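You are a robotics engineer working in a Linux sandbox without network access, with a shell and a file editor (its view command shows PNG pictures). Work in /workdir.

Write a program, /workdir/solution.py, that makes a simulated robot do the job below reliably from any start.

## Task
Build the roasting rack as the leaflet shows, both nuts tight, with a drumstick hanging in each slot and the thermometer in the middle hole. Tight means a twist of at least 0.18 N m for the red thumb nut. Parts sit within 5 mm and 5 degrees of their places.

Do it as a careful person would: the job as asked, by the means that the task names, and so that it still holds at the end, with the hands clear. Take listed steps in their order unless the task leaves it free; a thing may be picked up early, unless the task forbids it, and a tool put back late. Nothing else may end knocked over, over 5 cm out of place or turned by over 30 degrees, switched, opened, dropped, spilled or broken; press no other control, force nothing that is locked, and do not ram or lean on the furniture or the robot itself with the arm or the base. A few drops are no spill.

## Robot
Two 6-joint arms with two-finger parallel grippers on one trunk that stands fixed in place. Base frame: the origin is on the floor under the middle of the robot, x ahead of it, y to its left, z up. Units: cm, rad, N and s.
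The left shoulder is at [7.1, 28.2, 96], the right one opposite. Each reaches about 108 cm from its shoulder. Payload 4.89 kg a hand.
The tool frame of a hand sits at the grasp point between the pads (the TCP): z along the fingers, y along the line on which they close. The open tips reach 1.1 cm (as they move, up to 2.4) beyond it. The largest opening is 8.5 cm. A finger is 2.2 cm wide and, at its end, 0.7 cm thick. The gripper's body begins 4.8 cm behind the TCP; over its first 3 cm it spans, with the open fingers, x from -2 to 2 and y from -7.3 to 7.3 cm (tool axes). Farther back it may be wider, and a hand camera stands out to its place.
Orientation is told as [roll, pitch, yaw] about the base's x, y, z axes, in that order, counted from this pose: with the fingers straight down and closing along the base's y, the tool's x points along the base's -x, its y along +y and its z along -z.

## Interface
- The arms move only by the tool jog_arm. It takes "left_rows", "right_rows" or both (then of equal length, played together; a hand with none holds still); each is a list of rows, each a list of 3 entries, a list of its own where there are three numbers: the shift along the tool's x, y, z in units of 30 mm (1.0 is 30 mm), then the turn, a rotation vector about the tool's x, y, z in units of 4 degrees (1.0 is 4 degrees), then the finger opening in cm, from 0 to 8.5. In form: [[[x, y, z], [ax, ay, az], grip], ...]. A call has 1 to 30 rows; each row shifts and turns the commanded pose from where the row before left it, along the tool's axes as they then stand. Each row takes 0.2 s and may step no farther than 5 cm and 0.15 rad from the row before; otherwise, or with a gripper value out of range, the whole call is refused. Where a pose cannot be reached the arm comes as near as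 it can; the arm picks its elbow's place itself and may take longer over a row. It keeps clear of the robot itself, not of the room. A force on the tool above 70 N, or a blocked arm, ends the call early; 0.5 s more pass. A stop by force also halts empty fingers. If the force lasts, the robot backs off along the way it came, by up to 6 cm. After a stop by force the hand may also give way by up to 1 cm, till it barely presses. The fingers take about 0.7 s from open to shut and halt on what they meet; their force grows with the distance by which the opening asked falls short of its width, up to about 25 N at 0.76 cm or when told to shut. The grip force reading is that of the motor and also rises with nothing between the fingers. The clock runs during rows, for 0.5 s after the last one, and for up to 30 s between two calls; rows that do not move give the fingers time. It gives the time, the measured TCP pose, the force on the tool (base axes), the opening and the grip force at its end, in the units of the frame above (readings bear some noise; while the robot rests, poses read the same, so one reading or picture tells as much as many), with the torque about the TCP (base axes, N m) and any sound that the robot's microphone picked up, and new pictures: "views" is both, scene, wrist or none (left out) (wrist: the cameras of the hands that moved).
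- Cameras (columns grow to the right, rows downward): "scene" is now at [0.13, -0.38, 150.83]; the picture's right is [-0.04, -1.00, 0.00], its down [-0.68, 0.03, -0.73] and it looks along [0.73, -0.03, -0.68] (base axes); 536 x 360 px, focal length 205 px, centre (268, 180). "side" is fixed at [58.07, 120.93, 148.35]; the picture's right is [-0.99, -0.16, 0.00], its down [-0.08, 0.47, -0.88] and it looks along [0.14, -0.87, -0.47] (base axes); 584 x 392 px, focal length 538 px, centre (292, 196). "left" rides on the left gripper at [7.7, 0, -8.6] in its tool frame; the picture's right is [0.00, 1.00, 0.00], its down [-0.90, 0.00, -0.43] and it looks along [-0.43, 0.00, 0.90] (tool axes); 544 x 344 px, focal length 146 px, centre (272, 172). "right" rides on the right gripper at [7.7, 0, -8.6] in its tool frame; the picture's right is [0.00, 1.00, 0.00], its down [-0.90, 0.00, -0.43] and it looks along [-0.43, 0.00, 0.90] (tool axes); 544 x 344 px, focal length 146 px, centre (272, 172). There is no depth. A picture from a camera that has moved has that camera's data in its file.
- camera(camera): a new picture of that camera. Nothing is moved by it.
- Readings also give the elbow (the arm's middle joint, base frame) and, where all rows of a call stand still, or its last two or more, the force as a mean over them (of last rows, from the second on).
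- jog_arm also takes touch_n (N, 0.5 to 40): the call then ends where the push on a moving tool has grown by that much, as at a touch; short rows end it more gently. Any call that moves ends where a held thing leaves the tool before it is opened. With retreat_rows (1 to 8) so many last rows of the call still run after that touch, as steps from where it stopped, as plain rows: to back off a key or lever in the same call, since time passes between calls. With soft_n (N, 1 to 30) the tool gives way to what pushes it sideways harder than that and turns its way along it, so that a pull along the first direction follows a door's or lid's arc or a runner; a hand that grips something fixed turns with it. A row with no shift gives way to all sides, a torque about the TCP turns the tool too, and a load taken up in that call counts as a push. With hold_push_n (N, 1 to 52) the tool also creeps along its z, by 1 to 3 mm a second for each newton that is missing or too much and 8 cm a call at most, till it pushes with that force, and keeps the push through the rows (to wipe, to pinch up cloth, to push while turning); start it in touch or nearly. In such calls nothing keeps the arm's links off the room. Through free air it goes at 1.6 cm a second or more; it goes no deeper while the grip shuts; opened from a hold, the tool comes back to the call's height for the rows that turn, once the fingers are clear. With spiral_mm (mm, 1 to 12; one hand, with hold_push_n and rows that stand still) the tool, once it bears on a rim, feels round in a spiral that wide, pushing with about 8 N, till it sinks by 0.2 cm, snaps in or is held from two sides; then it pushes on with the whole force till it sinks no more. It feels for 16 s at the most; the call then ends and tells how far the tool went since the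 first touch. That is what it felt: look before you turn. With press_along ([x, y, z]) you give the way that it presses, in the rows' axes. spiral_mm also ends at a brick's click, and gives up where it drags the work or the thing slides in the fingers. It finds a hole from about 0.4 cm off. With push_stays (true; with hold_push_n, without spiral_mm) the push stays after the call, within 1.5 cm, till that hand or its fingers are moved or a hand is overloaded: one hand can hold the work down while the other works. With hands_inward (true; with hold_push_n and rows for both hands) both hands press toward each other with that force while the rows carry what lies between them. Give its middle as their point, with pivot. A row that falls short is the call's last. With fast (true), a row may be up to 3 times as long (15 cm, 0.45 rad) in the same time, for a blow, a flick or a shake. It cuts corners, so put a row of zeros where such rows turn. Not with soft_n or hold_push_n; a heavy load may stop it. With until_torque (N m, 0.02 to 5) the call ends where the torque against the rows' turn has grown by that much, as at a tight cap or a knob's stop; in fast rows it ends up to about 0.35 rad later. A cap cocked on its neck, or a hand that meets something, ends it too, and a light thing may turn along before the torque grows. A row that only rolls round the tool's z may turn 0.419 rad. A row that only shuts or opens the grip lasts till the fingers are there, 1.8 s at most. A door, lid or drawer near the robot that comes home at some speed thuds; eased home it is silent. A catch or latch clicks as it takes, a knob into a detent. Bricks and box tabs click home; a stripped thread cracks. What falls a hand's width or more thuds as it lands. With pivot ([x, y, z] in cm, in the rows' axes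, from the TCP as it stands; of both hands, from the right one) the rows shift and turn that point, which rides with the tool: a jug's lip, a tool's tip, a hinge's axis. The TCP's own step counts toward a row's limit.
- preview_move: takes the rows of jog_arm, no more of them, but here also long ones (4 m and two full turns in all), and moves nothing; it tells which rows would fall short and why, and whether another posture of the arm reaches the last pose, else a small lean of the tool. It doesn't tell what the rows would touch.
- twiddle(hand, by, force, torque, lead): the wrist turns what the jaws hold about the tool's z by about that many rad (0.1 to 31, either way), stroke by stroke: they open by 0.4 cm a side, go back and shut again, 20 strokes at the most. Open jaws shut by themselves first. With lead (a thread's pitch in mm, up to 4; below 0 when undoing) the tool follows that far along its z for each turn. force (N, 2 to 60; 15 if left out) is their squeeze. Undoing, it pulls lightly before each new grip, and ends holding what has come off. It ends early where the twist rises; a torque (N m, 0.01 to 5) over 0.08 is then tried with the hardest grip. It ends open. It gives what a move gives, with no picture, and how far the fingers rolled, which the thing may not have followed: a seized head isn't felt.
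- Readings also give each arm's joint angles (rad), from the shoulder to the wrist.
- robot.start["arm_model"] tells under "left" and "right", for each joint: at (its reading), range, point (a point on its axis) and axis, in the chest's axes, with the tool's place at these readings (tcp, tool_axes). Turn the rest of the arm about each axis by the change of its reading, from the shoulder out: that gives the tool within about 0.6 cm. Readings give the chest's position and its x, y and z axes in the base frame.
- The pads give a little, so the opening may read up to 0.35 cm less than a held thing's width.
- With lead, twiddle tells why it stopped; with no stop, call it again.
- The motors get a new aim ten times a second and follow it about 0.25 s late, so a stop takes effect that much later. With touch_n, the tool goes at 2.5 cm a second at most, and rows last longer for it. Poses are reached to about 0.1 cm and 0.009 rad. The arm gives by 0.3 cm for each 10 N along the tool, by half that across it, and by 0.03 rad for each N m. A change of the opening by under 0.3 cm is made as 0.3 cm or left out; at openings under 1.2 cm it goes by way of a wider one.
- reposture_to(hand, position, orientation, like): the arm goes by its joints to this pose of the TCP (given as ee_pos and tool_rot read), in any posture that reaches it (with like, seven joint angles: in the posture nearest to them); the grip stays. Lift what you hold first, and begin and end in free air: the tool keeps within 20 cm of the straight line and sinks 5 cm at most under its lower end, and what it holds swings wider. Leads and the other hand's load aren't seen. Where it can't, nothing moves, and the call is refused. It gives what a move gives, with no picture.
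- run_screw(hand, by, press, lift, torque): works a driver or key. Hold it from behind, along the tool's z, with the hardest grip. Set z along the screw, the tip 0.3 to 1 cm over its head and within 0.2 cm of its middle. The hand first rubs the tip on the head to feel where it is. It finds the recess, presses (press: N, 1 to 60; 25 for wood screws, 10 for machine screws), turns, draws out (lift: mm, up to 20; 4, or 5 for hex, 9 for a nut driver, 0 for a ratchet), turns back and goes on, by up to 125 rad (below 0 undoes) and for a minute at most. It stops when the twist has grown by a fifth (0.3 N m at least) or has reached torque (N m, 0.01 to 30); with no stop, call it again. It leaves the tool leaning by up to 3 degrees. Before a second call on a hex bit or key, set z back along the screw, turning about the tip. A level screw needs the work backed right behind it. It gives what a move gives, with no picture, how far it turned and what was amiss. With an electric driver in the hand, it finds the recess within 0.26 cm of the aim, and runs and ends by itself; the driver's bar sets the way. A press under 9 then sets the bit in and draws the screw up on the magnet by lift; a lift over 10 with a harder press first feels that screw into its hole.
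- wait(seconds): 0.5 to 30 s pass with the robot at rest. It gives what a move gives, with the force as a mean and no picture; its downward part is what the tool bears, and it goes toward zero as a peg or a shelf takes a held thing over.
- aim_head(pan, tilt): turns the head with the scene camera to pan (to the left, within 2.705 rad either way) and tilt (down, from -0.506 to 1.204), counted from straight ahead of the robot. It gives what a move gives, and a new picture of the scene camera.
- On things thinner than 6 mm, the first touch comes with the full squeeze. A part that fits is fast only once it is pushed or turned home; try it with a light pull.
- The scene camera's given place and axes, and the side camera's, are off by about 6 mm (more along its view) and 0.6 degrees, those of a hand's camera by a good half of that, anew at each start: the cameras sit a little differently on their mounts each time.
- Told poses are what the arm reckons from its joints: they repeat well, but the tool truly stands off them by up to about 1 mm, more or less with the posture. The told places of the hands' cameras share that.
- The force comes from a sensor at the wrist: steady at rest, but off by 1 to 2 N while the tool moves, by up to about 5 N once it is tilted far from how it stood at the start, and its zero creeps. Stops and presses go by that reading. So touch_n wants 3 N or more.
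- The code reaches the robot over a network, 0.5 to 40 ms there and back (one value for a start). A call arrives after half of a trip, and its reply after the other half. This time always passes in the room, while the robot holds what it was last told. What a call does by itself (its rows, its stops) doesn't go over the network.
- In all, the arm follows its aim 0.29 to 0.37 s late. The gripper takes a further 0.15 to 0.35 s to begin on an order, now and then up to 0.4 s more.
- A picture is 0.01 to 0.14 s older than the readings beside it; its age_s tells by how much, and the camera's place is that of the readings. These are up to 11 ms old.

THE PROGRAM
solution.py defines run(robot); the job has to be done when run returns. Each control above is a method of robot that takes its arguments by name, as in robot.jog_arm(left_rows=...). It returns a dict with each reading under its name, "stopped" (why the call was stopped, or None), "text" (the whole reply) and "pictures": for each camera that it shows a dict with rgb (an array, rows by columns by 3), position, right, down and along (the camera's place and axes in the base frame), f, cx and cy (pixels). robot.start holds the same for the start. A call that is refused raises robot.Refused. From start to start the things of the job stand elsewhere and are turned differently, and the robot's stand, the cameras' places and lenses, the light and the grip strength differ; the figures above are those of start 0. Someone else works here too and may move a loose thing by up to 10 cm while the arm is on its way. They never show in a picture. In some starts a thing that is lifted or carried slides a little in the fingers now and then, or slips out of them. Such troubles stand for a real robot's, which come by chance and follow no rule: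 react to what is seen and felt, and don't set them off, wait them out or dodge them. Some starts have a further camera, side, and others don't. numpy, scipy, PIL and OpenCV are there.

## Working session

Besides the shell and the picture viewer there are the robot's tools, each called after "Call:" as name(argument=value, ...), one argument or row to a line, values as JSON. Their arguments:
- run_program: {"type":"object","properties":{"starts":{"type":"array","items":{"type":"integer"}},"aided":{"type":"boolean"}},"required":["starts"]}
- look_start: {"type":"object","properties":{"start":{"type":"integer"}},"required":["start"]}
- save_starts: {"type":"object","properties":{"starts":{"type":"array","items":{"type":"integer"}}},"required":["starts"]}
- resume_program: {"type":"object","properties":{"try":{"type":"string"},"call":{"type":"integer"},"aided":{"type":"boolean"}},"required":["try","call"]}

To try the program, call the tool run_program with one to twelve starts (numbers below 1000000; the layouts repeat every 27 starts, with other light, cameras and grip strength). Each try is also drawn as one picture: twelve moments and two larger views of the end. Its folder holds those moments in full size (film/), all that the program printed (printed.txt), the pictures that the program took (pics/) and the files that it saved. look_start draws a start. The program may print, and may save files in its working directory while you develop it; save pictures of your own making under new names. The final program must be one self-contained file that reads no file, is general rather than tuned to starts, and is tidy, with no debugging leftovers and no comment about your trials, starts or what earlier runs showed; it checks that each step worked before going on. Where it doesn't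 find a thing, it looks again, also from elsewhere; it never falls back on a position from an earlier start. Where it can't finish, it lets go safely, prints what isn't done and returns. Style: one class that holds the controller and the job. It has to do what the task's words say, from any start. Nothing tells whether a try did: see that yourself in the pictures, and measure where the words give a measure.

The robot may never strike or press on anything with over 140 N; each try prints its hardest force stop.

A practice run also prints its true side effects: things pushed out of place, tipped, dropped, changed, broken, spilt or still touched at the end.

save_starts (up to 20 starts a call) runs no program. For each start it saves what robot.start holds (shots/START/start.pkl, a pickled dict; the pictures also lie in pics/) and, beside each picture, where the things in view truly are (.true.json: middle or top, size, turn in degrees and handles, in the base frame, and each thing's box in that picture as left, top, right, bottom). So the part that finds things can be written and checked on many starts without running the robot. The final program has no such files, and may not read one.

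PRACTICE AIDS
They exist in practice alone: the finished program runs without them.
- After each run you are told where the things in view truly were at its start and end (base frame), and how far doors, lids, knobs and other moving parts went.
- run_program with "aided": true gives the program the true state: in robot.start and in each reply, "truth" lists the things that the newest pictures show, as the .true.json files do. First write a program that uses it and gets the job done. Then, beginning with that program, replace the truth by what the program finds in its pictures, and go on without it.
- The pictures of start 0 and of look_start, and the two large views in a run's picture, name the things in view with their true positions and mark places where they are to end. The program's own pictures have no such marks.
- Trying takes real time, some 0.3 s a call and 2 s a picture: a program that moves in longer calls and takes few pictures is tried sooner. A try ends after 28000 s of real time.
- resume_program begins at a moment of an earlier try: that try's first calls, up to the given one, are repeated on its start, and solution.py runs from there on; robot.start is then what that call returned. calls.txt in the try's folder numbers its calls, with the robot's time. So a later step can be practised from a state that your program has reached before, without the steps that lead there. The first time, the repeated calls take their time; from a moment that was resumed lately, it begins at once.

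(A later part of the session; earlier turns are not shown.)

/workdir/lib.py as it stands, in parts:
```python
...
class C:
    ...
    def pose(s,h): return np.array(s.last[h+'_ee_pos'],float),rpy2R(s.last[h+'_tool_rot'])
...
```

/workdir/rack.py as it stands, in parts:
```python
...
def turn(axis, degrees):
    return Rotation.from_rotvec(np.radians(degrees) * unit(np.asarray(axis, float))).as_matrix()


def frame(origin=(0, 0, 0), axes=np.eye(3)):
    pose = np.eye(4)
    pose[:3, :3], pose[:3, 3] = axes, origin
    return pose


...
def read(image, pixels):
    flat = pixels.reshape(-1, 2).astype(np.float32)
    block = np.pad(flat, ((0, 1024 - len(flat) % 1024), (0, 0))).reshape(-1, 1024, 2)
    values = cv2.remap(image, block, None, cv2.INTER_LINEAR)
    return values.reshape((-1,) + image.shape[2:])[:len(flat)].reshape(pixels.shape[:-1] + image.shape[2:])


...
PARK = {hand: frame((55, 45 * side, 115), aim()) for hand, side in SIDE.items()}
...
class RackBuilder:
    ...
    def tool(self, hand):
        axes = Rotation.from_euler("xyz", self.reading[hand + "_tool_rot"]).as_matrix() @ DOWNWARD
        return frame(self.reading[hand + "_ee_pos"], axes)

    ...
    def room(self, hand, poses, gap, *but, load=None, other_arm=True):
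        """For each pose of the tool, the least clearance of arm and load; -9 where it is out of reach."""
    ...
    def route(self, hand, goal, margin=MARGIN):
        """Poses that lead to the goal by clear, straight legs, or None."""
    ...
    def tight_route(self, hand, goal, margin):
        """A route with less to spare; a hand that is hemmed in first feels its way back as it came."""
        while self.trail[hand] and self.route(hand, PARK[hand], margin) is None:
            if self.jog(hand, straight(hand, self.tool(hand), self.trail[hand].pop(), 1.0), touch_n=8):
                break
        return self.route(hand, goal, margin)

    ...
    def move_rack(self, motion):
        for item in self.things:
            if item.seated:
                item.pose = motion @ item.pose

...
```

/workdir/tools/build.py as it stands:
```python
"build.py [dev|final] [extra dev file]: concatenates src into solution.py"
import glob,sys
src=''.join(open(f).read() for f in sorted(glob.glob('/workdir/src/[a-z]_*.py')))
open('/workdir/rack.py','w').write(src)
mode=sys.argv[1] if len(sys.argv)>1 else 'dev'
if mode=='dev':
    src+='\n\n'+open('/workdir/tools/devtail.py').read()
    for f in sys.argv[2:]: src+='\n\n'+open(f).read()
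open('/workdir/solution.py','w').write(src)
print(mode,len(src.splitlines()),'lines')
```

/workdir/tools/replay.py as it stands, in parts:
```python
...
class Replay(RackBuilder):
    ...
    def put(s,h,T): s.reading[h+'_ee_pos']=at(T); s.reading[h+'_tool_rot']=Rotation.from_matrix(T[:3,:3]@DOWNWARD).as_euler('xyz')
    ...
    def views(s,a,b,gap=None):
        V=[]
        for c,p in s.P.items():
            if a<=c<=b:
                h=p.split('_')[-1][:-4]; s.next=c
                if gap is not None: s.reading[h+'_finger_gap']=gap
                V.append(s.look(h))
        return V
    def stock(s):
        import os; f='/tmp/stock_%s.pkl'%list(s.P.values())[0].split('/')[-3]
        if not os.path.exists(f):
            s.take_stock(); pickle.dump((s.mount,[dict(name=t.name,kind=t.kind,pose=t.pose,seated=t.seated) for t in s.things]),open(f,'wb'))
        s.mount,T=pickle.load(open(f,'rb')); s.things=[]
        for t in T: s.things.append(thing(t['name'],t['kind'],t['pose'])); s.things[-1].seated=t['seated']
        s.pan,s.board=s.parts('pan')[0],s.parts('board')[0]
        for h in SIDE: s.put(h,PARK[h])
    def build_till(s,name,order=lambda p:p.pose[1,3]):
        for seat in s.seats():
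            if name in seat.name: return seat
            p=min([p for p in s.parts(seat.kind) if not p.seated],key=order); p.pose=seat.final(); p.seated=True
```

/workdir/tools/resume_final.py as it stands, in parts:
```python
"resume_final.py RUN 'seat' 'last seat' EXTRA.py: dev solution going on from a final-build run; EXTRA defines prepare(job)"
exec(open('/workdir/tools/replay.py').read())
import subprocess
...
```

```bash
cd /workdir; cut -c1-190 runs/059_start257/dev.txt
```

```text
 786.5 #1 install the left nut
 787.5   #2 align left the left nut
 794.9     S0 rail sup 0.51 at [88.98  5.94 92.45] lean 0.0/0 E[ 0.18  0.04 -0.05]
 794.9     M1 nut 1 sup 0.48 at [89.9  24.99 95.9 ] lean 1.5/1 E[ 0.1  -0.01 -0.  ] mv 0.67
 794.9     M1 rail sup 0.52 at [88.99  5.94 92.47] lean 0.2/0 E[ 0.19  0.04 -0.03] mv 0.02
 798.6     S2 rail sup 0.52 at [89.02  5.96 92.45] lean 0.0/0 E[ 0.22  0.06 -0.05]
 798.6     M3 nut 1 sup 0.50 at [89.32 24.56 95.02] lean 0.6/0 E[0.12 0.06 0.02] mv 0.08
 798.6     M3 rail sup 0.53 at [89.01  5.95 92.44] lean 0.2/0 E[ 0.21  0.05 -0.06] mv 0.01
 804.5   #16 empty_hands
 804.5     #16 put_down left
 808.6       #18 feel left
 812.5         -> True short [-0.08 -0.   -0.45] p [77.58, 25.8, 77.84] F [0.0, 0.1, 1.6] T [-0.02, 0.02, 0.01] gap 2.4/33.2
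 812.5       #19 release left nut 1
 816.3   #22 find_again nut 1
 849.9     search nut 3.6s 1
 849.9     S4 nut sup 0.60 at [78.02 26.08 76.17] lean 0.0/0 E[ 0.12  0.08 -0.03]
 849.9     #44 identify nut 1
 868.9       -> I5 True nut 1 sup 0.50 at [77.99 26.1  76.16] lean 0.0/0 E[ 0.09  0.1  -0.04] axis [0. 0. 1.]
 868.9   #53 take left nut 1
 875.8     M6 nut 1 sup 0.61 at [77.99 26.09 76.16] lean 0.0/0 E[ 0.09  0.09 -0.04] mv 0.01
 877.6     M7 nut 1 sup 0.63 at [77.97 26.05 76.15] lean 0.0/0 E[ 0.07  0.05 -0.05] mv 0.05
 878.5     #60 feel left
 880.3       -> False short [-0.   -0.06  0.05] p [77.97, 26.11, 77.95] F [0.7, -0.2, 1.0] T [0.05, 0.11, 0.0] gap 4.4/0.0
 880.3     #61 close_on left nut 1
 883.1       -> p [77.97, 26.11, 77.97] F [0.7, -0.4, 1.1] T [0.07, 0.1, 0.0] gap 2.57/33.0
 884.7   #64 align left the left nut
 897.0     S8 rail sup 0.56 at [88.87  5.93 92.45] lean 0.0/0 E[ 0.07  0.03 -0.05]
 897.0     M9 nut 1 sup 0.52 at [89.23 24.62 95.87] lean 0.3/0 E[ 0.03  0.12 -0.03] mv 0.09
 897.0     M9 rail sup 0.57 at [88.84  5.94 92.48] lean 0.1/0 E[ 0.04  0.04 -0.02] mv 0.04
 900.7     S10 rail sup 0.56 at [88.86  5.92 92.45] lean 0.0/0 E[ 0.06  0.02 -0.05]
 900.7     M11 nut 1 sup 0.52 at [89.2  24.51 95.07] lean 0.1/0 E[-0.    0.11  0.07] mv 0.07
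 900.7     M11 rail sup 0.58 at [88.83  5.93 92.48] lean 0.1/0 E[ 0.03  0.03 -0.02] mv 0.04
 907.7   #81 start_thread left
 907.7     #81 heft left
 917.4       -> -0.3333333333333333
 917.4     #87 feel left
 921.0       -> True short [ 0.03  0.01 -0.77] p [89.23, 24.5, 95.84] F [0.9, 0.0, 1.5] T [0.11, 0.14, 0.01] gap 2.48/32.5
 925.6     #89 heft left
 936.7       -> 3.3000000000000003
 939.9   #97 release left nut 1
 944.0   #100 empty_hands
 944.0   #100 find_rack
1009.7     search pan 6.0s 1
1009.7     S12 pan sup 0.69 at [89.39  6.22 77.15] lean 0.0/0 E[ 0.09  0.12 -0.05]
1009.7   #144 find_again nut 1
1046.3     search nut 4.3s 1
1046.3     S13 nut sup 0.39 at [89.33 24.84 94.12] lean 90.0/1 E[0.13 0.24 0.02]
1046.3     F14 fallen nut 11.7s 5
1046.3        nut sup 0.54 at [89.31 24.62 94.07] lean 8.0/1 E[ 0.11  0.02 -0.03]
1046.3        nut sup 0.52 at [89.25 24.58 94.47] lean 177.2/1 E[ 0.05 -0.02  0.37]
1046.3        nut sup 0.52 at [89.25 24.58 94.47] lean 177.2/1 E[ 0.05 -0.02  0.37]
1046.3     #166 identify nut 1
1076.9       -> I15 True nut 1 sup 0.47 at [89.25 24.57 94.  ] lean 0.2/1 E[ 0.05 -0.03 -0.1 ] axis [ 0. -0.  1.]
1076.9   #175 take left nut 1
1084.3     M16 nut 1 sup 0.73 at [89.26 24.62 94.  ] lean 0.2/1 E[ 0.06  0.02 -0.1 ] mv 0.05
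1086.1     M17 nut 1 sup 0.69 at [89.24 24.6  94.  ] lean 0.2/1 E[ 0.04  0.   -0.1 ] mv 0.03
1087.0     #182 feel left
1088.8       -> False short [-0.02  0.02 -0.04] p [89.26, 24.58, 95.89] F [1.1, -0.6, 1.3] T [0.09, 0.16, 0.01] gap 4.4/0.0
1088.8     #183 close_on left nut 1
1091.0       -> p [89.27, 24.58, 95.9] F [1.0, -0.3, 1.7] T [0.05, 0.15, 0.01] gap 2.6/33.3
1091.0     twiddle [89.3, 24.63, 96.46] it has come off its thread and is still held
1101.1   #187 align left the left nut
1108.7     S18 rail sup 0.52 at [88.96  6.04 92.45] lean 0.0/0 E[ 0.16  0.04 -0.05]
1108.7     M19 nut 1 sup 0.44 at [89.3  24.44 95.86] lean 0.9/0 E[ 0.2  -0.06 -0.04] mv 0.22
1108.7     M19 rail sup 0.52 at [88.96  6.06 92.47] lean 0.1/0 E[ 0.16  0.06 -0.03] mv 0.02
1112.3     S20 rail sup 0.51 at [88.96  6.05 92.45] lean 0.0/0 E[ 0.16  0.05 -0.05]
1112.3     M21 nut 1 sup 0.40 at [89.27 24.71 94.93] lean 0.2/1 E[ 0.17 -0.09  0.03] mv 0.04
1112.3     M21 rail sup 0.51 at [88.96  6.06 92.46] lean 0.1/0 E[ 0.16  0.06 -0.04] mv 0.01
1119.1   #202 start_thread left
1119.1     #202 heft left
1129.1       -> -0.7000000000000001
1129.1     #208 feel left
1132.9       -> True short [ 0.07  0.01 -0.72] p [89.07, 24.79, 95.92] F [1.6, -0.1, 1.6] T [0.02, 0.16, 0.02] gap 2.6/33.1
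1138.7     #210 heft left
1149.7       -> 2.4
1151.7   #217 tighten left nut 1 the left nut
1151.7     twiddle [89.07, 24.87, 95.47] None
1217.0     twiddle [89.17, 25.0, 95.09] None
1280.2     twiddle [89.17, 24.88, 95.1] the twist at the wrist rose to the torque asked for
1307.7     S22 rail sup 0.50 at [88.92  6.19 92.45] lean 0.0/0 E[ 0.12  0.09 -0.05]
1307.7     -> p [89.12, 24.85, 98.12] F [1.3, 0.1, 0.2] T [0.0, 0.19, 0.0] gap 3.88/0.0
1307.7 #225 empty_hands
```

```bash
cd /workdir && cp backup/final_055.py solution.py && cat > /tmp/t.py <<'E'
exec(open('/workdir/tools/replay.py').read())
J=Replay('056_start257'); J.stock()
seat=J.build_till('slot 4')
J.move_rack(frame((86.6,11.7,J.pan.pose[2,3]),turn(Z,6))@inv(J.pan.pose))
J.views(690,690,5.5); before=J.tool('left'); J.views(693,693,5.5); J.opening['left']=5.5
print('room',J.room('left',J.tool('left')[None],5.5))
print('route home',J.route('left',PARK['left'],0.8) is not None)
def jog(h,poses,**k):
    print('retrace',len(poses),'rows, least room %.2f'%J.room(h,np.array(poses),5.5).min(),k); J.put(h,poses[-1]); return False
J.jog=jog; J.trail['left']=[before]
print('tight route',J.tight_route('left',PARK['left'],0.8) is not None,J.trail['left'])
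E
OMP_NUM_THREADS=1 timeout 400 python /tmp/t.py; diff <(cat backup/final_055.py) rack.py
```

```text
room [3.07]
route home False
retrace 14 rows, least room 2.55 {'touch_n': 8}
tight route True []
610a611
> CENTRED = (0.3, 0.3, 0.3, 0.4, 0.4, 0.4)
755a757
>         self.trail = {hand: [] for hand in SIDE}
833c835,838
<         """Raises if the held part is gone; the soft grip on a drumstick may read as none, so a look decides."""
---
>         """Raises if the held part is gone, after drawing the fingers back, since it may lie right beside them.
> 
>         The soft grip on a drumstick may read as none, so there a look decides.
>         """
838c843,844
<             self.held[hand], part.grip, part.lost = None, None, True
---
>             part.lost = True
>             self.release(hand, part)
901a908,914
>     def tight_route(self, hand, goal, margin):
>         """A route with less to spare; a hand that is hemmed in first feels its way back as it came."""
>         while self.trail[hand] and self.route(hand, PARK[hand], margin) is None:
>             if self.jog(hand, straight(hand, self.tool(hand), self.trail[hand].pop(), 1.0), touch_n=8):
>                 break
>         return self.route(hand, goal, margin)
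> 
907c920
<             self.follow(other, self.route(other, PARK[other], 1.5), 1.0)
---
>             self.follow(other, self.tight_route(other, PARK[other], 1.5), 1.0)
909c922
<         self.follow(hand, self.route(hand, goal, 0.8) if legs is None else legs, within)
---
>         self.follow(hand, self.tight_route(hand, goal, 0.8) if legs is None else legs, within)
914a928
>             self.trail[hand] = self.trail[hand][-3:] + [self.tool(hand)]
1285c1299,1302
<         """Looks twice on the way in, then grips and lifts; tells False if the part was not where expected."""
---
>         """Looks twice on the way in, then grips and lifts; tells False if the part was not where expected.
> 
>         A nut that was left on a stud may have caught its thread, so it is undone first.
>         """
1308a1326,1328
>         if part.kind == "nut" and any(norm(at(inv(post.pose), at(part.pose)) - POST_LENGTH * Z) < 1.0
>                                       for post in self.parts("post") if post.seated):
>             self.call("twiddle", hand=hand, by=-31, force=15, lead=-1.0)
1457a1478,1484
>     def has_slid(self, hand, nut):
>         """Whether a held nut shows off the middle of the pads."""
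>         view, due = self.look(hand), self.tool(hand) @ inv(KINDS["nut"].grasps[0])
>         seen = fitted("nut", due, [view], CENTRED, self.solids(nut))
>         middle = at(due, KINDS["nut"].middle)
>         return seen.support > SEEN and norm(np.cross(middle_of(seen) - middle, unit(middle - at(view.pose)))) > 0.3
> 
1458a1486,1487
>         """Tries a nut on its stud till it catches; one that has slid in the fingers is put down, to be taken anew."""
>         nut = self.held[hand]
1460a1490,1492
>             if self.has_slid(hand, nut):
>                 self.empty_hands()
>                 raise RuntimeError(f"the {nut.name} slid in the fingers")
1465c1497
<         raise RuntimeError(f"the {self.held[hand].name} did not catch its thread")
---
>         raise RuntimeError(f"the {nut.name} did not catch its thread")
1555d1586
<             self.release(hand, part)
```

```bash
cd /workdir && python tools/build.py final && cp solution.py backup/final_060.py && cp -r src backup/src_060 && python -m pyflakes solution.py; awk 'length>120' solution.py | wc -l
```

```text
final 1674 lines
0
python3.13: No module named pyflakes
```

Call:
run_program(
  starts=[284,270],
)

```text
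start 284: the program ran to its end; ended at 1356 s after 655 calls; force stops 0; side effects: none; picture: runs/060_start284/film.png
truly, at the start (base frame, cm): rack post middle [75.5, 44.5, 84.6], turned -90.0 degrees; rack post middle [75.5, 37.5, 84.6], turned -90.0 degrees; slotted rail middle [102.0, 6.0, 77.0], turned -90.0 degrees; spiced drumstick middle [92.0, 46.0, 77.9], turned -90.0 degrees; spiced drumstick middle [92.0, 39.4, 77.9], turned -90.0 degrees; spiced drumstick middle [92.0, 32.8, 77.9], turned -90.0 degrees; spiced drumstick middle [92.0, -20.8, 77.9], turned -90.0 degrees; spiced drumstick middle [92.0, -27.4, 77.9], turned -90.0 degrees; spiced drumstick middle [92.0, -34.0, 77.9], turned -90.0 degrees; oven thermometer middle [75.5, -32.5, 80.1], turned -90.0 degrees; red thumb nut middle [71.0, -25.5, 76.2], turned -29.0 degrees; red thumb nut middle [70.4, 7.6, 76.2], turned -149.0 degrees; ribbed meat tray middle [92.0, 39.4, 76.3], turned -90.0 degrees
truly, at the end (base frame, cm): rack post middle [89.1, 24.9, 84.6], turned -92.0 degrees; rack post middle [89.0, -12.3, 84.6], turned -92.0 degrees; slotted rail middle [88.9, 6.3, 92.5], turned -90.0 degrees; spiced drumstick middle [87.9, 9.1, 87.8], turned -93.0 degrees; spiced drumstick middle [88.0, 14.9, 87.8], turned -70.0 degrees; spiced drumstick middle [88.0, 20.4, 87.8], turned -70.0 degrees; spiced drumstick middle [87.7, -8.0, 87.8], turned -82.0 degrees; spiced drumstick middle [87.8, -2.4, 87.8], turned -82.0 degrees; spiced drumstick middle [87.8, 3.4, 87.8], turned -68.0 degrees; oven thermometer middle [90.6, 6.2, 89.9], turned -90.0 degrees; red thumb nut middle [89.0, -12.3, 93.5], turned -42.0 degrees; red thumb nut middle [89.1, 24.9, 93.5], turned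 -163.0 degrees
The rack is built.

start 270: the program ran to its end; ended at 1306 s after 623 calls; force stops 0; side effects: none; picture: runs/060_start270/film.png
truly, at the start (base frame, cm): rack post middle [70.5, 39.5, 84.6], turned -90.0 degrees; rack post middle [70.5, 32.5, 84.6], turned -90.0 degrees; slotted rail middle [97.0, 1.0, 77.0], turned -90.0 degrees; spiced drumstick middle [87.0, 41.0, 77.9], turned -90.0 degrees; spiced drumstick middle [87.0, 34.4, 77.9], turned -90.0 degrees; spiced drumstick middle [87.0, 27.8, 77.9], turned -90.0 degrees; spiced drumstick middle [87.0, -25.8, 77.9], turned -90.0 degrees; spiced drumstick middle [87.0, -32.4, 77.9], turned -90.0 degrees; spiced drumstick middle [87.0, -39.0, 77.9], turned -90.0 degrees; oven thermometer middle [70.5, -37.5, 80.1], turned -90.0 degrees; red thumb nut middle [66.9, 0.5, 76.2], turned -21.0 degrees; red thumb nut middle [68.0, -14.7, 76.2], turned -77.0 degrees; ribbed meat tray middle [87.0, 34.4, 76.3], turned -90.0 degrees; white prep board middle [83.0, 1.0, 78.4], turned -90.0 degrees
truly, at the end (base frame, cm): rack post middle [84.5, 19.7, 84.6], turned -92.0 degrees; rack post middle [84.3, -17.5, 84.6], turned -91.0 degrees; slotted rail middle [84.3, 1.2, 92.5], turned -90.0 degrees; spiced drumstick middle [83.3, 9.6, 87.8], turned -99.0 degrees; spiced drumstick middle [83.4, 4.0, 87.8], turned -76.0 degrees; spiced drumstick middle [83.4, 15.4, 87.8], turned -71.0 degrees; spiced drumstick middle [83.3, -12.9, 87.8], turned -74.0 degrees; spiced drumstick middle [83.3, -7.2, 87.8], turned -80.0 degrees; spiced drumstick middle [83.3, -1.5, 87.8], turned -66.0 degrees; oven thermometer middle [86.0, 1.1, 89.9], turned -91.0 degrees; red thumb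 nut middle [84.5, 19.7, 93.5], turned -35.0 degrees; red thumb nut middle [84.3, -17.5, 93.5], turned -95.0 degrees
The rack is built.
```

Call:
run_program(
  starts=[271,272,273,274,275,276,277,278],
)

```text
start 271: the program ran to its end; ended at 1406 s after 679 calls; force stops 0; side effects: none; picture: runs/061_start271/film.png
truly, at the start (base frame, cm): rack post middle [75.5, 39.5, 84.6], turned -90.0 degrees; rack post middle [75.5, 32.5, 84.6], turned -90.0 degrees; slotted rail middle [102.0, 1.0, 77.0], turned -90.0 degrees; spiced drumstick middle [92.0, 41.0, 77.9], turned -90.0 degrees; spiced drumstick middle [92.0, 34.4, 77.9], turned -90.0 degrees; spiced drumstick middle [92.0, 27.8, 77.9], turned -90.0 degrees; spiced drumstick middle [92.0, -25.8, 77.9], turned -90.0 degrees; spiced drumstick middle [92.0, -32.4, 77.9], turned -90.0 degrees; spiced drumstick middle [92.0, -39.0, 77.9], turned -90.0 degrees; oven thermometer middle [75.5, -37.5, 80.1], turned -90.0 degrees; red thumb nut middle [69.9, -7.6, 76.2], turned -59.0 degrees; red thumb nut middle [72.1, -32.4, 76.2], turned 166.0 degrees
truly, at the end (base frame, cm): rack post middle [89.0, 19.6, 84.6], turned -90.0 degrees; rack post middle [89.4, -17.6, 84.6], turned -90.0 degrees; slotted rail middle [89.1, 1.0, 92.5], turned -89.0 degrees; spiced drumstick middle [88.1, 3.9, 87.8], turned -92.0 degrees; spiced drumstick middle [88.0, 9.5, 87.8], turned -65.0 degrees; spiced drumstick middle [87.9, 15.2, 87.8], turned -62.0 degrees; spiced drumstick middle [88.4, -13.2, 87.8], turned -80.0 degrees; spiced drumstick middle [88.3, -7.5, 87.8], turned -86.0 degrees; spiced drumstick middle [88.2, -1.9, 87.8], turned -62.0 degrees; oven thermometer middle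 [90.8, 1.2, 89.9], turned -89.0 degrees; red thumb nut middle [88.9, 19.7, 93.5], turned -71.0 degrees; red thumb nut middle [89.4, -17.6, 93.5], turned 143.0 degrees
Trouble with the rail: the rail slipped out of the fingers.
The rack is built.

start 272: the program ran to its end; ended at 1360 s after 646 calls; force stops 0; side effects: none; picture: runs/061_start272/film.png
truly, at the start (base frame, cm): rack post middle [70.5, 39.5, 84.6], turned -90.0 degrees; rack post middle [70.5, 32.5, 84.6], turned -90.0 degrees; slotted rail middle [97.0, 1.0, 77.0], turned -90.0 degrees; spiced drumstick middle [87.0, 41.0, 77.9], turned -90.0 degrees; spiced drumstick middle [87.0, 34.4, 77.9], turned -90.0 degrees; spiced drumstick middle [87.0, 27.8, 77.9], turned -90.0 degrees; spiced drumstick middle [87.0, -25.8, 77.9], turned -90.0 degrees; spiced drumstick middle [87.0, -32.4, 77.9], turned -90.0 degrees; spiced drumstick middle [87.0, -39.0, 77.9], turned -90.0 degrees; oven thermometer middle [70.5, -37.5, 80.1], turned -90.0 degrees; red thumb nut middle [67.8, -31.0, 76.2], turned -41.0 degrees; red thumb nut middle [70.2, -5.4, 76.2], turned 131.0 degrees
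truly, at the end (base frame, cm): rack post middle [84.2, 19.6, 84.6], turned -92.0 degrees; rack post middle [84.2, -17.6, 84.6], turned -91.0 degrees; slotted rail middle [84.1, 1.1, 92.5], turned -90.0 degrees; spiced drumstick middle [83.1, 4.0, 87.8], turned -99.0 degrees; spiced drumstick middle [83.1, 9.7, 87.8], turned -75.0 degrees; spiced drumstick middle [83.1, 15.4, 87.8], turned -69.0 degrees; spiced drumstick middle [83.2, -13.0, 87.8], turned -79.0 degrees; spiced drumstick middle [83.2, -1.7, 87.8], turned -88.0 degrees; spiced drumstick middle [83.2, -7.3, 87.8], turned -49.0 degrees; oven thermometer middle [85.7, 1.1, 89.9], turned -89.0 degrees; red thumb nut middle [84.2, -17.6, 93.5], turned -61.0 degrees; red thumb nut middle [84.2, 19.6, 93.5], turned 63.0 degrees
The rack is built.

start 273: the program ran to its end; ended at 1433 s after 672 calls; force stops 0; side effects: none; picture: runs/061_start273/film.png
truly, at the start (base frame, cm): rack post middle [70.5, 44.5, 84.6], turned -90.0 degrees; rack post middle [70.5, 37.5, 84.6], turned -90.0 degrees; slotted rail middle [97.0, 6.0, 77.0], turned -90.0 degrees; spiced drumstick middle [87.0, 46.0, 77.9], turned -90.0 degrees; spiced drumstick middle [87.0, 39.4, 77.9], turned -90.0 degrees; spiced drumstick middle [87.0, 32.8, 77.9], turned -90.0 degrees; spiced drumstick middle [87.0, -20.8, 77.9], turned -90.0 degrees; spiced drumstick middle [87.0, -27.4, 77.9], turned -90.0 degrees; spiced drumstick middle [87.0, -34.0, 77.9], turned -90.0 degrees; oven thermometer middle [70.5, -32.5, 80.1], turned -90.0 degrees; red thumb nut middle [73.8, -9.7, 76.2], turned 166.0 degrees; red thumb nut middle [66.4, -9.8, 76.2], turned 142.0 degrees
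truly, at the end (base frame, cm): rack post middle [84.2, 24.7, 84.6], turned -91.0 degrees; rack post middle [84.3, -12.4, 84.6], turned -91.0 degrees; slotted rail middle [83.9, 6.0, 92.5], turned -90.0 degrees; spiced drumstick middle [83.0, 14.5, 87.8], turned -100.0 degrees; spiced drumstick middle [83.0, 8.8, 87.8], turned -75.0 degrees; spiced drumstick middle [83.0, 20.1, 87.8], turned -70.0 degrees; spiced drumstick middle [83.0, -8.1, 87.8], turned -80.0 degrees; spiced drumstick middle [83.0, -2.4, 87.8], turned -74.0 degrees; spiced drumstick middle [83.0, 3.2, 87.8], turned -64.0 degrees; oven thermometer middle [85.8, 6.0, 90.0], turned -90.0 degrees; red thumb nut middle [84.2, -12.4, 93.5], turned 147.0 degrees; red thumb nut middle [84.2, 24.7, 93.5], turned 125.0 degrees
The rack is built.

start 274: the program ran to its end; ended at 1419 s after 674 calls; force stops 0; side effects: none; picture: runs/061_start274/film.png
truly, at the start (base frame, cm): rack post middle [70.5, 49.5, 84.6], turned -90.0 degrees; rack post middle [70.5, 42.5, 84.6], turned -90.0 degrees; slotted rail middle [97.0, 11.0, 77.0], turned -90.0 degrees; spiced drumstick middle [87.0, 51.0, 77.9], turned -90.0 degrees; spiced drumstick middle [87.0, 44.4, 77.9], turned -90.0 degrees; spiced drumstick middle [87.0, 37.8, 77.9], turned -90.0 degrees; spiced drumstick middle [87.0, -15.8, 77.9], turned -90.0 degrees; spiced drumstick middle [87.0, -22.4, 77.9], turned -90.0 degrees; spiced drumstick middle [87.0, -29.0, 77.9], turned -90.0 degrees; oven thermometer middle [70.5, -27.5, 80.1], turned -90.0 degrees; red thumb nut middle [65.7, 15.4, 76.2], turned 42.0 degrees; red thumb nut middle [67.6, 9.8, 76.2], turned -158.0 degrees; ribbed meat tray middle [87.0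, 44.4, 76.3], turned -90.0 degrees
truly, at the end (base frame, cm): rack post middle [84.2, 29.6, 84.6], turned -91.0 degrees; rack post middle [84.2, -7.5, 84.6], turned -92.0 degrees; slotted rail middle [83.9, 11.0, 92.5], turned -90.0 degrees; spiced drumstick middle [83.0, 13.9, 87.8], turned -99.0 degrees; spiced drumstick middle [83.0, 19.6, 87.8], turned -79.0 degrees; spiced drumstick middle [83.0, 25.3, 87.8], turned -71.0 degrees; spiced drumstick middle [83.0, -3.2, 87.8], turned -80.0 degrees; spiced drumstick middle [83.0, 2.6, 87.8], turned -80.0 degrees; spiced drumstick middle [83.0, 8.3, 87.8], turned -65.0 degrees; oven thermometer middle [85.5, 11.0, 90.0], turned -90.0 degrees; red thumb nut middle [84.1, 29.6, 93.5], turned 31.0 degrees; red thumb nut middle [84.1, -7.5, 93.5], turned 11.0 degrees
The rack is built.

start 275: the program ran to its end; ended at 1397 s after 647 calls; force stops 0; side effects: none; picture: runs/061_start275/film.png
truly, at the start (base frame, cm): rack post middle [75.5, 34.5, 84.6], turned -90.0 degrees; rack post middle [75.5, 27.5, 84.6], turned -90.0 degrees; slotted rail middle [102.0, -4.0, 77.0], turned -90.0 degrees; spiced drumstick middle [92.0, 36.0, 77.9], turned -90.0 degrees; spiced drumstick middle [92.0, 29.4, 77.9], turned -90.0 degrees; spiced drumstick middle [92.0, 22.8, 77.9], turned -90.0 degrees; spiced drumstick middle [92.0, -30.8, 77.9], turned -90.0 degrees; spiced drumstick middle [92.0, -37.4, 77.9], turned -90.0 degrees; spiced drumstick middle [92.0, -44.0, 77.9], turned -90.0 degrees; oven thermometer middle [75.5, -42.5, 80.1], turned -90.0 degrees; red thumb nut middle [104.3, -33.1, 76.2], turned -124.0 degrees; red thumb nut middle [71.4, -25.1, 76.2], turned -86.0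 degrees
truly, at the end (base frame, cm): rack post middle [89.1, 14.7, 84.6], turned -92.0 degrees; rack post middle [89.2, -22.6, 84.6], turned -91.0 degrees; slotted rail middle [89.0, -3.9, 92.5], turned -89.0 degrees; spiced drumstick middle [88.0, -1.0, 87.8], turned -92.0 degrees; spiced drumstick middle [87.9, 4.7, 87.8], turned -69.0 degrees; spiced drumstick middle [87.8, 10.4, 87.8], turned -69.0 degrees; spiced drumstick middle [87.9, -18.3, 87.8], turned -81.0 degrees; spiced drumstick middle [88.0, -12.5, 87.8], turned -80.0 degrees; spiced drumstick middle [88.0, -6.6, 87.8], turned -63.0 degrees; oven thermometer middle [90.7, -3.8, 89.9], turned -89.0 degrees; red thumb nut middle [89.0, 14.7, 93.5], turned -161.0 degrees; red thumb nut middle [89.2, -22.6, 93.5], turned -105.0 degrees
The rack is built.

start 276: the program ran to its end; ended at 1490 s after 690 calls; force stops 0; side effects: none; picture: runs/061_start276/film.png
truly, at the start (base frame, cm): rack post middle [70.5, 49.5, 84.6], turned -90.0 degrees; rack post middle [70.5, 42.5, 84.6], turned -90.0 degrees; slotted rail middle [97.0, 11.0, 77.0], turned -90.0 degrees; spiced drumstick middle [87.0, 51.0, 77.9], turned -90.0 degrees; spiced drumstick middle [87.0, 44.4, 77.9], turned -90.0 degrees; spiced drumstick middle [87.0, 37.8, 77.9], turned -90.0 degrees; spiced drumstick middle [87.0, -15.8, 77.9], turned -90.0 degrees; spiced drumstick middle [87.0, -22.4, 77.9], turned -90.0 degrees; spiced drumstick middle [87.0, -29.0, 77.9], turned -90.0 degrees; oven thermometer middle [70.5, -27.5, 80.1], turned -90.0 degrees; red thumb nut middle [72.9, 2.6, 76.2], turned -148.0 degrees; red thumb nut middle [99.2, -12.8, 76.2], turned -171.0 degrees; ribbed meat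 tray middle [87.0, -22.4, 76.3], turned -90.0 degrees; white prep board middle [83.0, 11.0, 78.4], turned -90.0 degrees; drip pan middle [84.5, 11.0, 77.2], turned -90.0 degrees
truly, at the end (base frame, cm): rack post middle [84.1, 29.6, 84.6], turned -90.0 degrees; rack post middle [84.1, -7.5, 84.6], turned -92.0 degrees; slotted rail middle [83.8, 11.1, 92.5], turned -90.0 degrees; spiced drumstick middle [82.9, 13.9, 87.8], turned -98.0 degrees; spiced drumstick middle [82.9, 19.7, 87.8], turned -75.0 degrees; spiced drumstick middle [82.9, 25.4, 87.8], turned -71.0 degrees; spiced drumstick middle [83.0, -3.2, 87.8], turned -80.0 degrees; spiced drumstick middle [83.0, 2.5, 87.8], turned -79.0 degrees; spiced drumstick middle [82.9, 8.2, 87.8], turned -63.0 degrees; oven thermometer middle [85.5, 11.0, 90.0], turned -90.0 degrees; red thumb nut middle [84.0, -7.5, 93.5], turned -166.0 degrees; red thumb nut middle [84.0, 29.5, 93.5], turned -173.0 degrees
The rack is built.

start 277: the program ran to its end; ended at 1349 s after 644 calls; force stops 0; side effects: none; picture: runs/061_start277/film.png
truly, at the start (base frame, cm): rack post middle [70.5, 34.5, 84.6], turned -90.0 degrees; rack post middle [70.5, 27.5, 84.6], turned -90.0 degrees; slotted rail middle [97.0, -4.0, 77.0], turned -90.0 degrees; spiced drumstick middle [87.0, 36.0, 77.9], turned -90.0 degrees; spiced drumstick middle [87.0, 29.4, 77.9], turned -90.0 degrees; spiced drumstick middle [87.0, 22.8, 77.9], turned -90.0 degrees; spiced drumstick middle [87.0, -30.8, 77.9], turned -90.0 degrees; spiced drumstick middle [87.0, -37.4, 77.9], turned -90.0 degrees; spiced drumstick middle [87.0, -44.0, 77.9], turned -90.0 degrees; oven thermometer middle [70.5, -42.5, 80.1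], turned -90.0 degrees; red thumb nut middle [72.5, -9.8, 76.2], turned -172.0 degrees; red thumb nut middle [65.3, -18.3, 76.2], turned 44.0 degrees
truly, at the end (base frame, cm): rack post middle [84.2, 14.8, 84.6], turned -91.0 degrees; rack post middle [84.2, -22.5, 84.6], turned -91.0 degrees; slotted rail middle [84.0, -3.8, 92.5], turned -90.0 degrees; spiced drumstick middle [83.0, 4.6, 87.8], turned -99.0 degrees; spiced drumstick middle [83.1, -1.0, 87.8], turned -75.0 degrees; spiced drumstick middle [83.0, 10.4, 87.8], turned -69.0 degrees; spiced drumstick middle [83.2, -18.0, 87.8], turned -79.0 degrees; spiced drumstick middle [83.2, -12.4, 87.8], turned -75.0 degrees; spiced drumstick middle [83.1, -6.8, 87.8], turned -63.0 degrees; oven thermometer middle [85.7, -3.8, 89.9], turned -89.0 degrees; red thumb nut middle [84.2, 14.8, 93.5], turned 175.0 degrees; red thumb nut middle [84.2, -22.5, 93.5], turned 20.0 degrees
The rack is built.

start 278: the program ran to its end; ended at 1322 s after 627 calls; force stops 0; side effects: none; picture: runs/061_start278/film.png
truly, at the start (base frame, cm): rack post middle [75.5, 34.5, 84.6], turned -90.0 degrees; rack post middle [75.5, 27.5, 84.6], turned -90.0 degrees; slotted rail middle [102.0, -4.0, 77.0], turned -90.0 degrees; spiced drumstick middle [92.0, 36.0, 77.9], turned -90.0 degrees; spiced drumstick middle [92.0, 29.4, 77.9], turned -90.0 degrees; spiced drumstick middle [92.0, 22.8, 77.9], turned -90.0 degrees; spiced drumstick middle [92.0, -30.8, 77.9], turned -90.0 degrees; spiced drumstick middle [92.0, -37.4, 77.9], turned -90.0 degrees; spiced drumstick middle [92.0, -44.0, 77.9], turned -90.0 degrees; oven thermometer middle [75.5, -42.5, 80.1], turned -90.0 degrees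; red thumb nut middle [77.4, -10.8, 76.2], turned -85.0 degrees; red thumb nut middle [72.8, -14.0, 76.2], turned -82.0 degrees; ribbed meat tray middle [92.0, 29.4, 76.3], turned -90.0 degrees; white prep board middle [88.0, -4.0, 78.4], turned -90.0 degrees; drip pan middle [89.5, -4.0, 77.2], turned -90.0 degrees
truly, at the end (base frame, cm): rack post middle [89.2, 14.8, 84.6], turned -91.0 degrees; rack post middle [89.1, -22.4, 84.6], turned -91.0 degrees; slotted rail middle [89.0, -3.9, 92.5], turned -90.0 degrees; spiced drumstick middle [88.1, -1.1, 87.8], turned -86.0 degrees; spiced drumstick middle [88.1, 4.5, 87.8], turned -72.0 degrees; spiced drumstick middle [88.1, 10.4, 87.8], turned -69.0 degrees; spiced drumstick middle [88.0, -18.1, 87.8], turned -87.0 degrees; spiced drumstick middle [88.1, -12.4, 87.8], turned -87.0 degrees; spiced drumstick middle [88.1, -6.8, 87.8], turned -62.0 degrees; oven thermometer middle [90.7, -3.8, 90.0], turned -84.0 degrees; red thumb nut middle [89.2, 14.8, 93.5], turned -108.0 degrees; red thumb nut middle [89.0, -22.4, 93.5], turned -115.0 degrees
The rack is built.
```

```bash
cd /workdir; cat tools/ends.py | head -20; ls runs/061_start271 runs/061_start271/film; python - <<'E'
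import cv2; print(cv2.imread('/workdir/runs/061_start271/film.png').shape)
E
```

```text
"ends.py runs..: end offsets of drumsticks from the rail (x), and of the rail from the pan"
import pickle,glob,sys,numpy as np
np.set_printoptions(precision=2,suppress=True,linewidth=170)
for f in sorted(sum([glob.glob('/workdir/runs/%s_*/log.pkl'%r) for r in sys.argv[1:]],[])):
    L=pickle.load(open(f,'rb')); seen=[u for v in L['views'] for u in v['truth'] or []]
    last=lambda k,t:([np.array(u['centre']) for u in seen if k in u['name'] and t(u['centre'])] or [np.full(3,np.nan)])[-1]
    rail=last('rail',lambda c:1); pan=last('pan',lambda c:1)
    nl,nr=(last('nut',lambda c:c[2]>93 and c[2]<93.7 and s*(c[1]-rail[1])>0) for s in (1,-1)); k=(nl[0]-nr[0])/37.2
    d=np.array([last('drum',lambda c:87.5<c[2]<88 and abs(c[1]-rail[1]-y)<1)[0]-rail[0]-k*y for y in (-14.17,-8.5,-2.83,2.83,8.5,14.17)])
    print(f.split('/')[3],d,'rail-pan %.2f'%(rail[0]-pan[0]+.39),'worst from pan %.2f'%(d.min()+1.05+rail[0]-pan[0]+.39))
runs/061_start271:
calls.txt
film
film.png
pics
printed.txt
solution.py

runs/061_start271/film:
00_0s.png
01_31s.png
02_72s.png
03_131s.png
04_192s.png
05_269s.png
06_379s.png
07_607s.png
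08_886s.png
09_1039s.png
10_1217s.png
11_1406s.png
(1000, 1280, 3)
```

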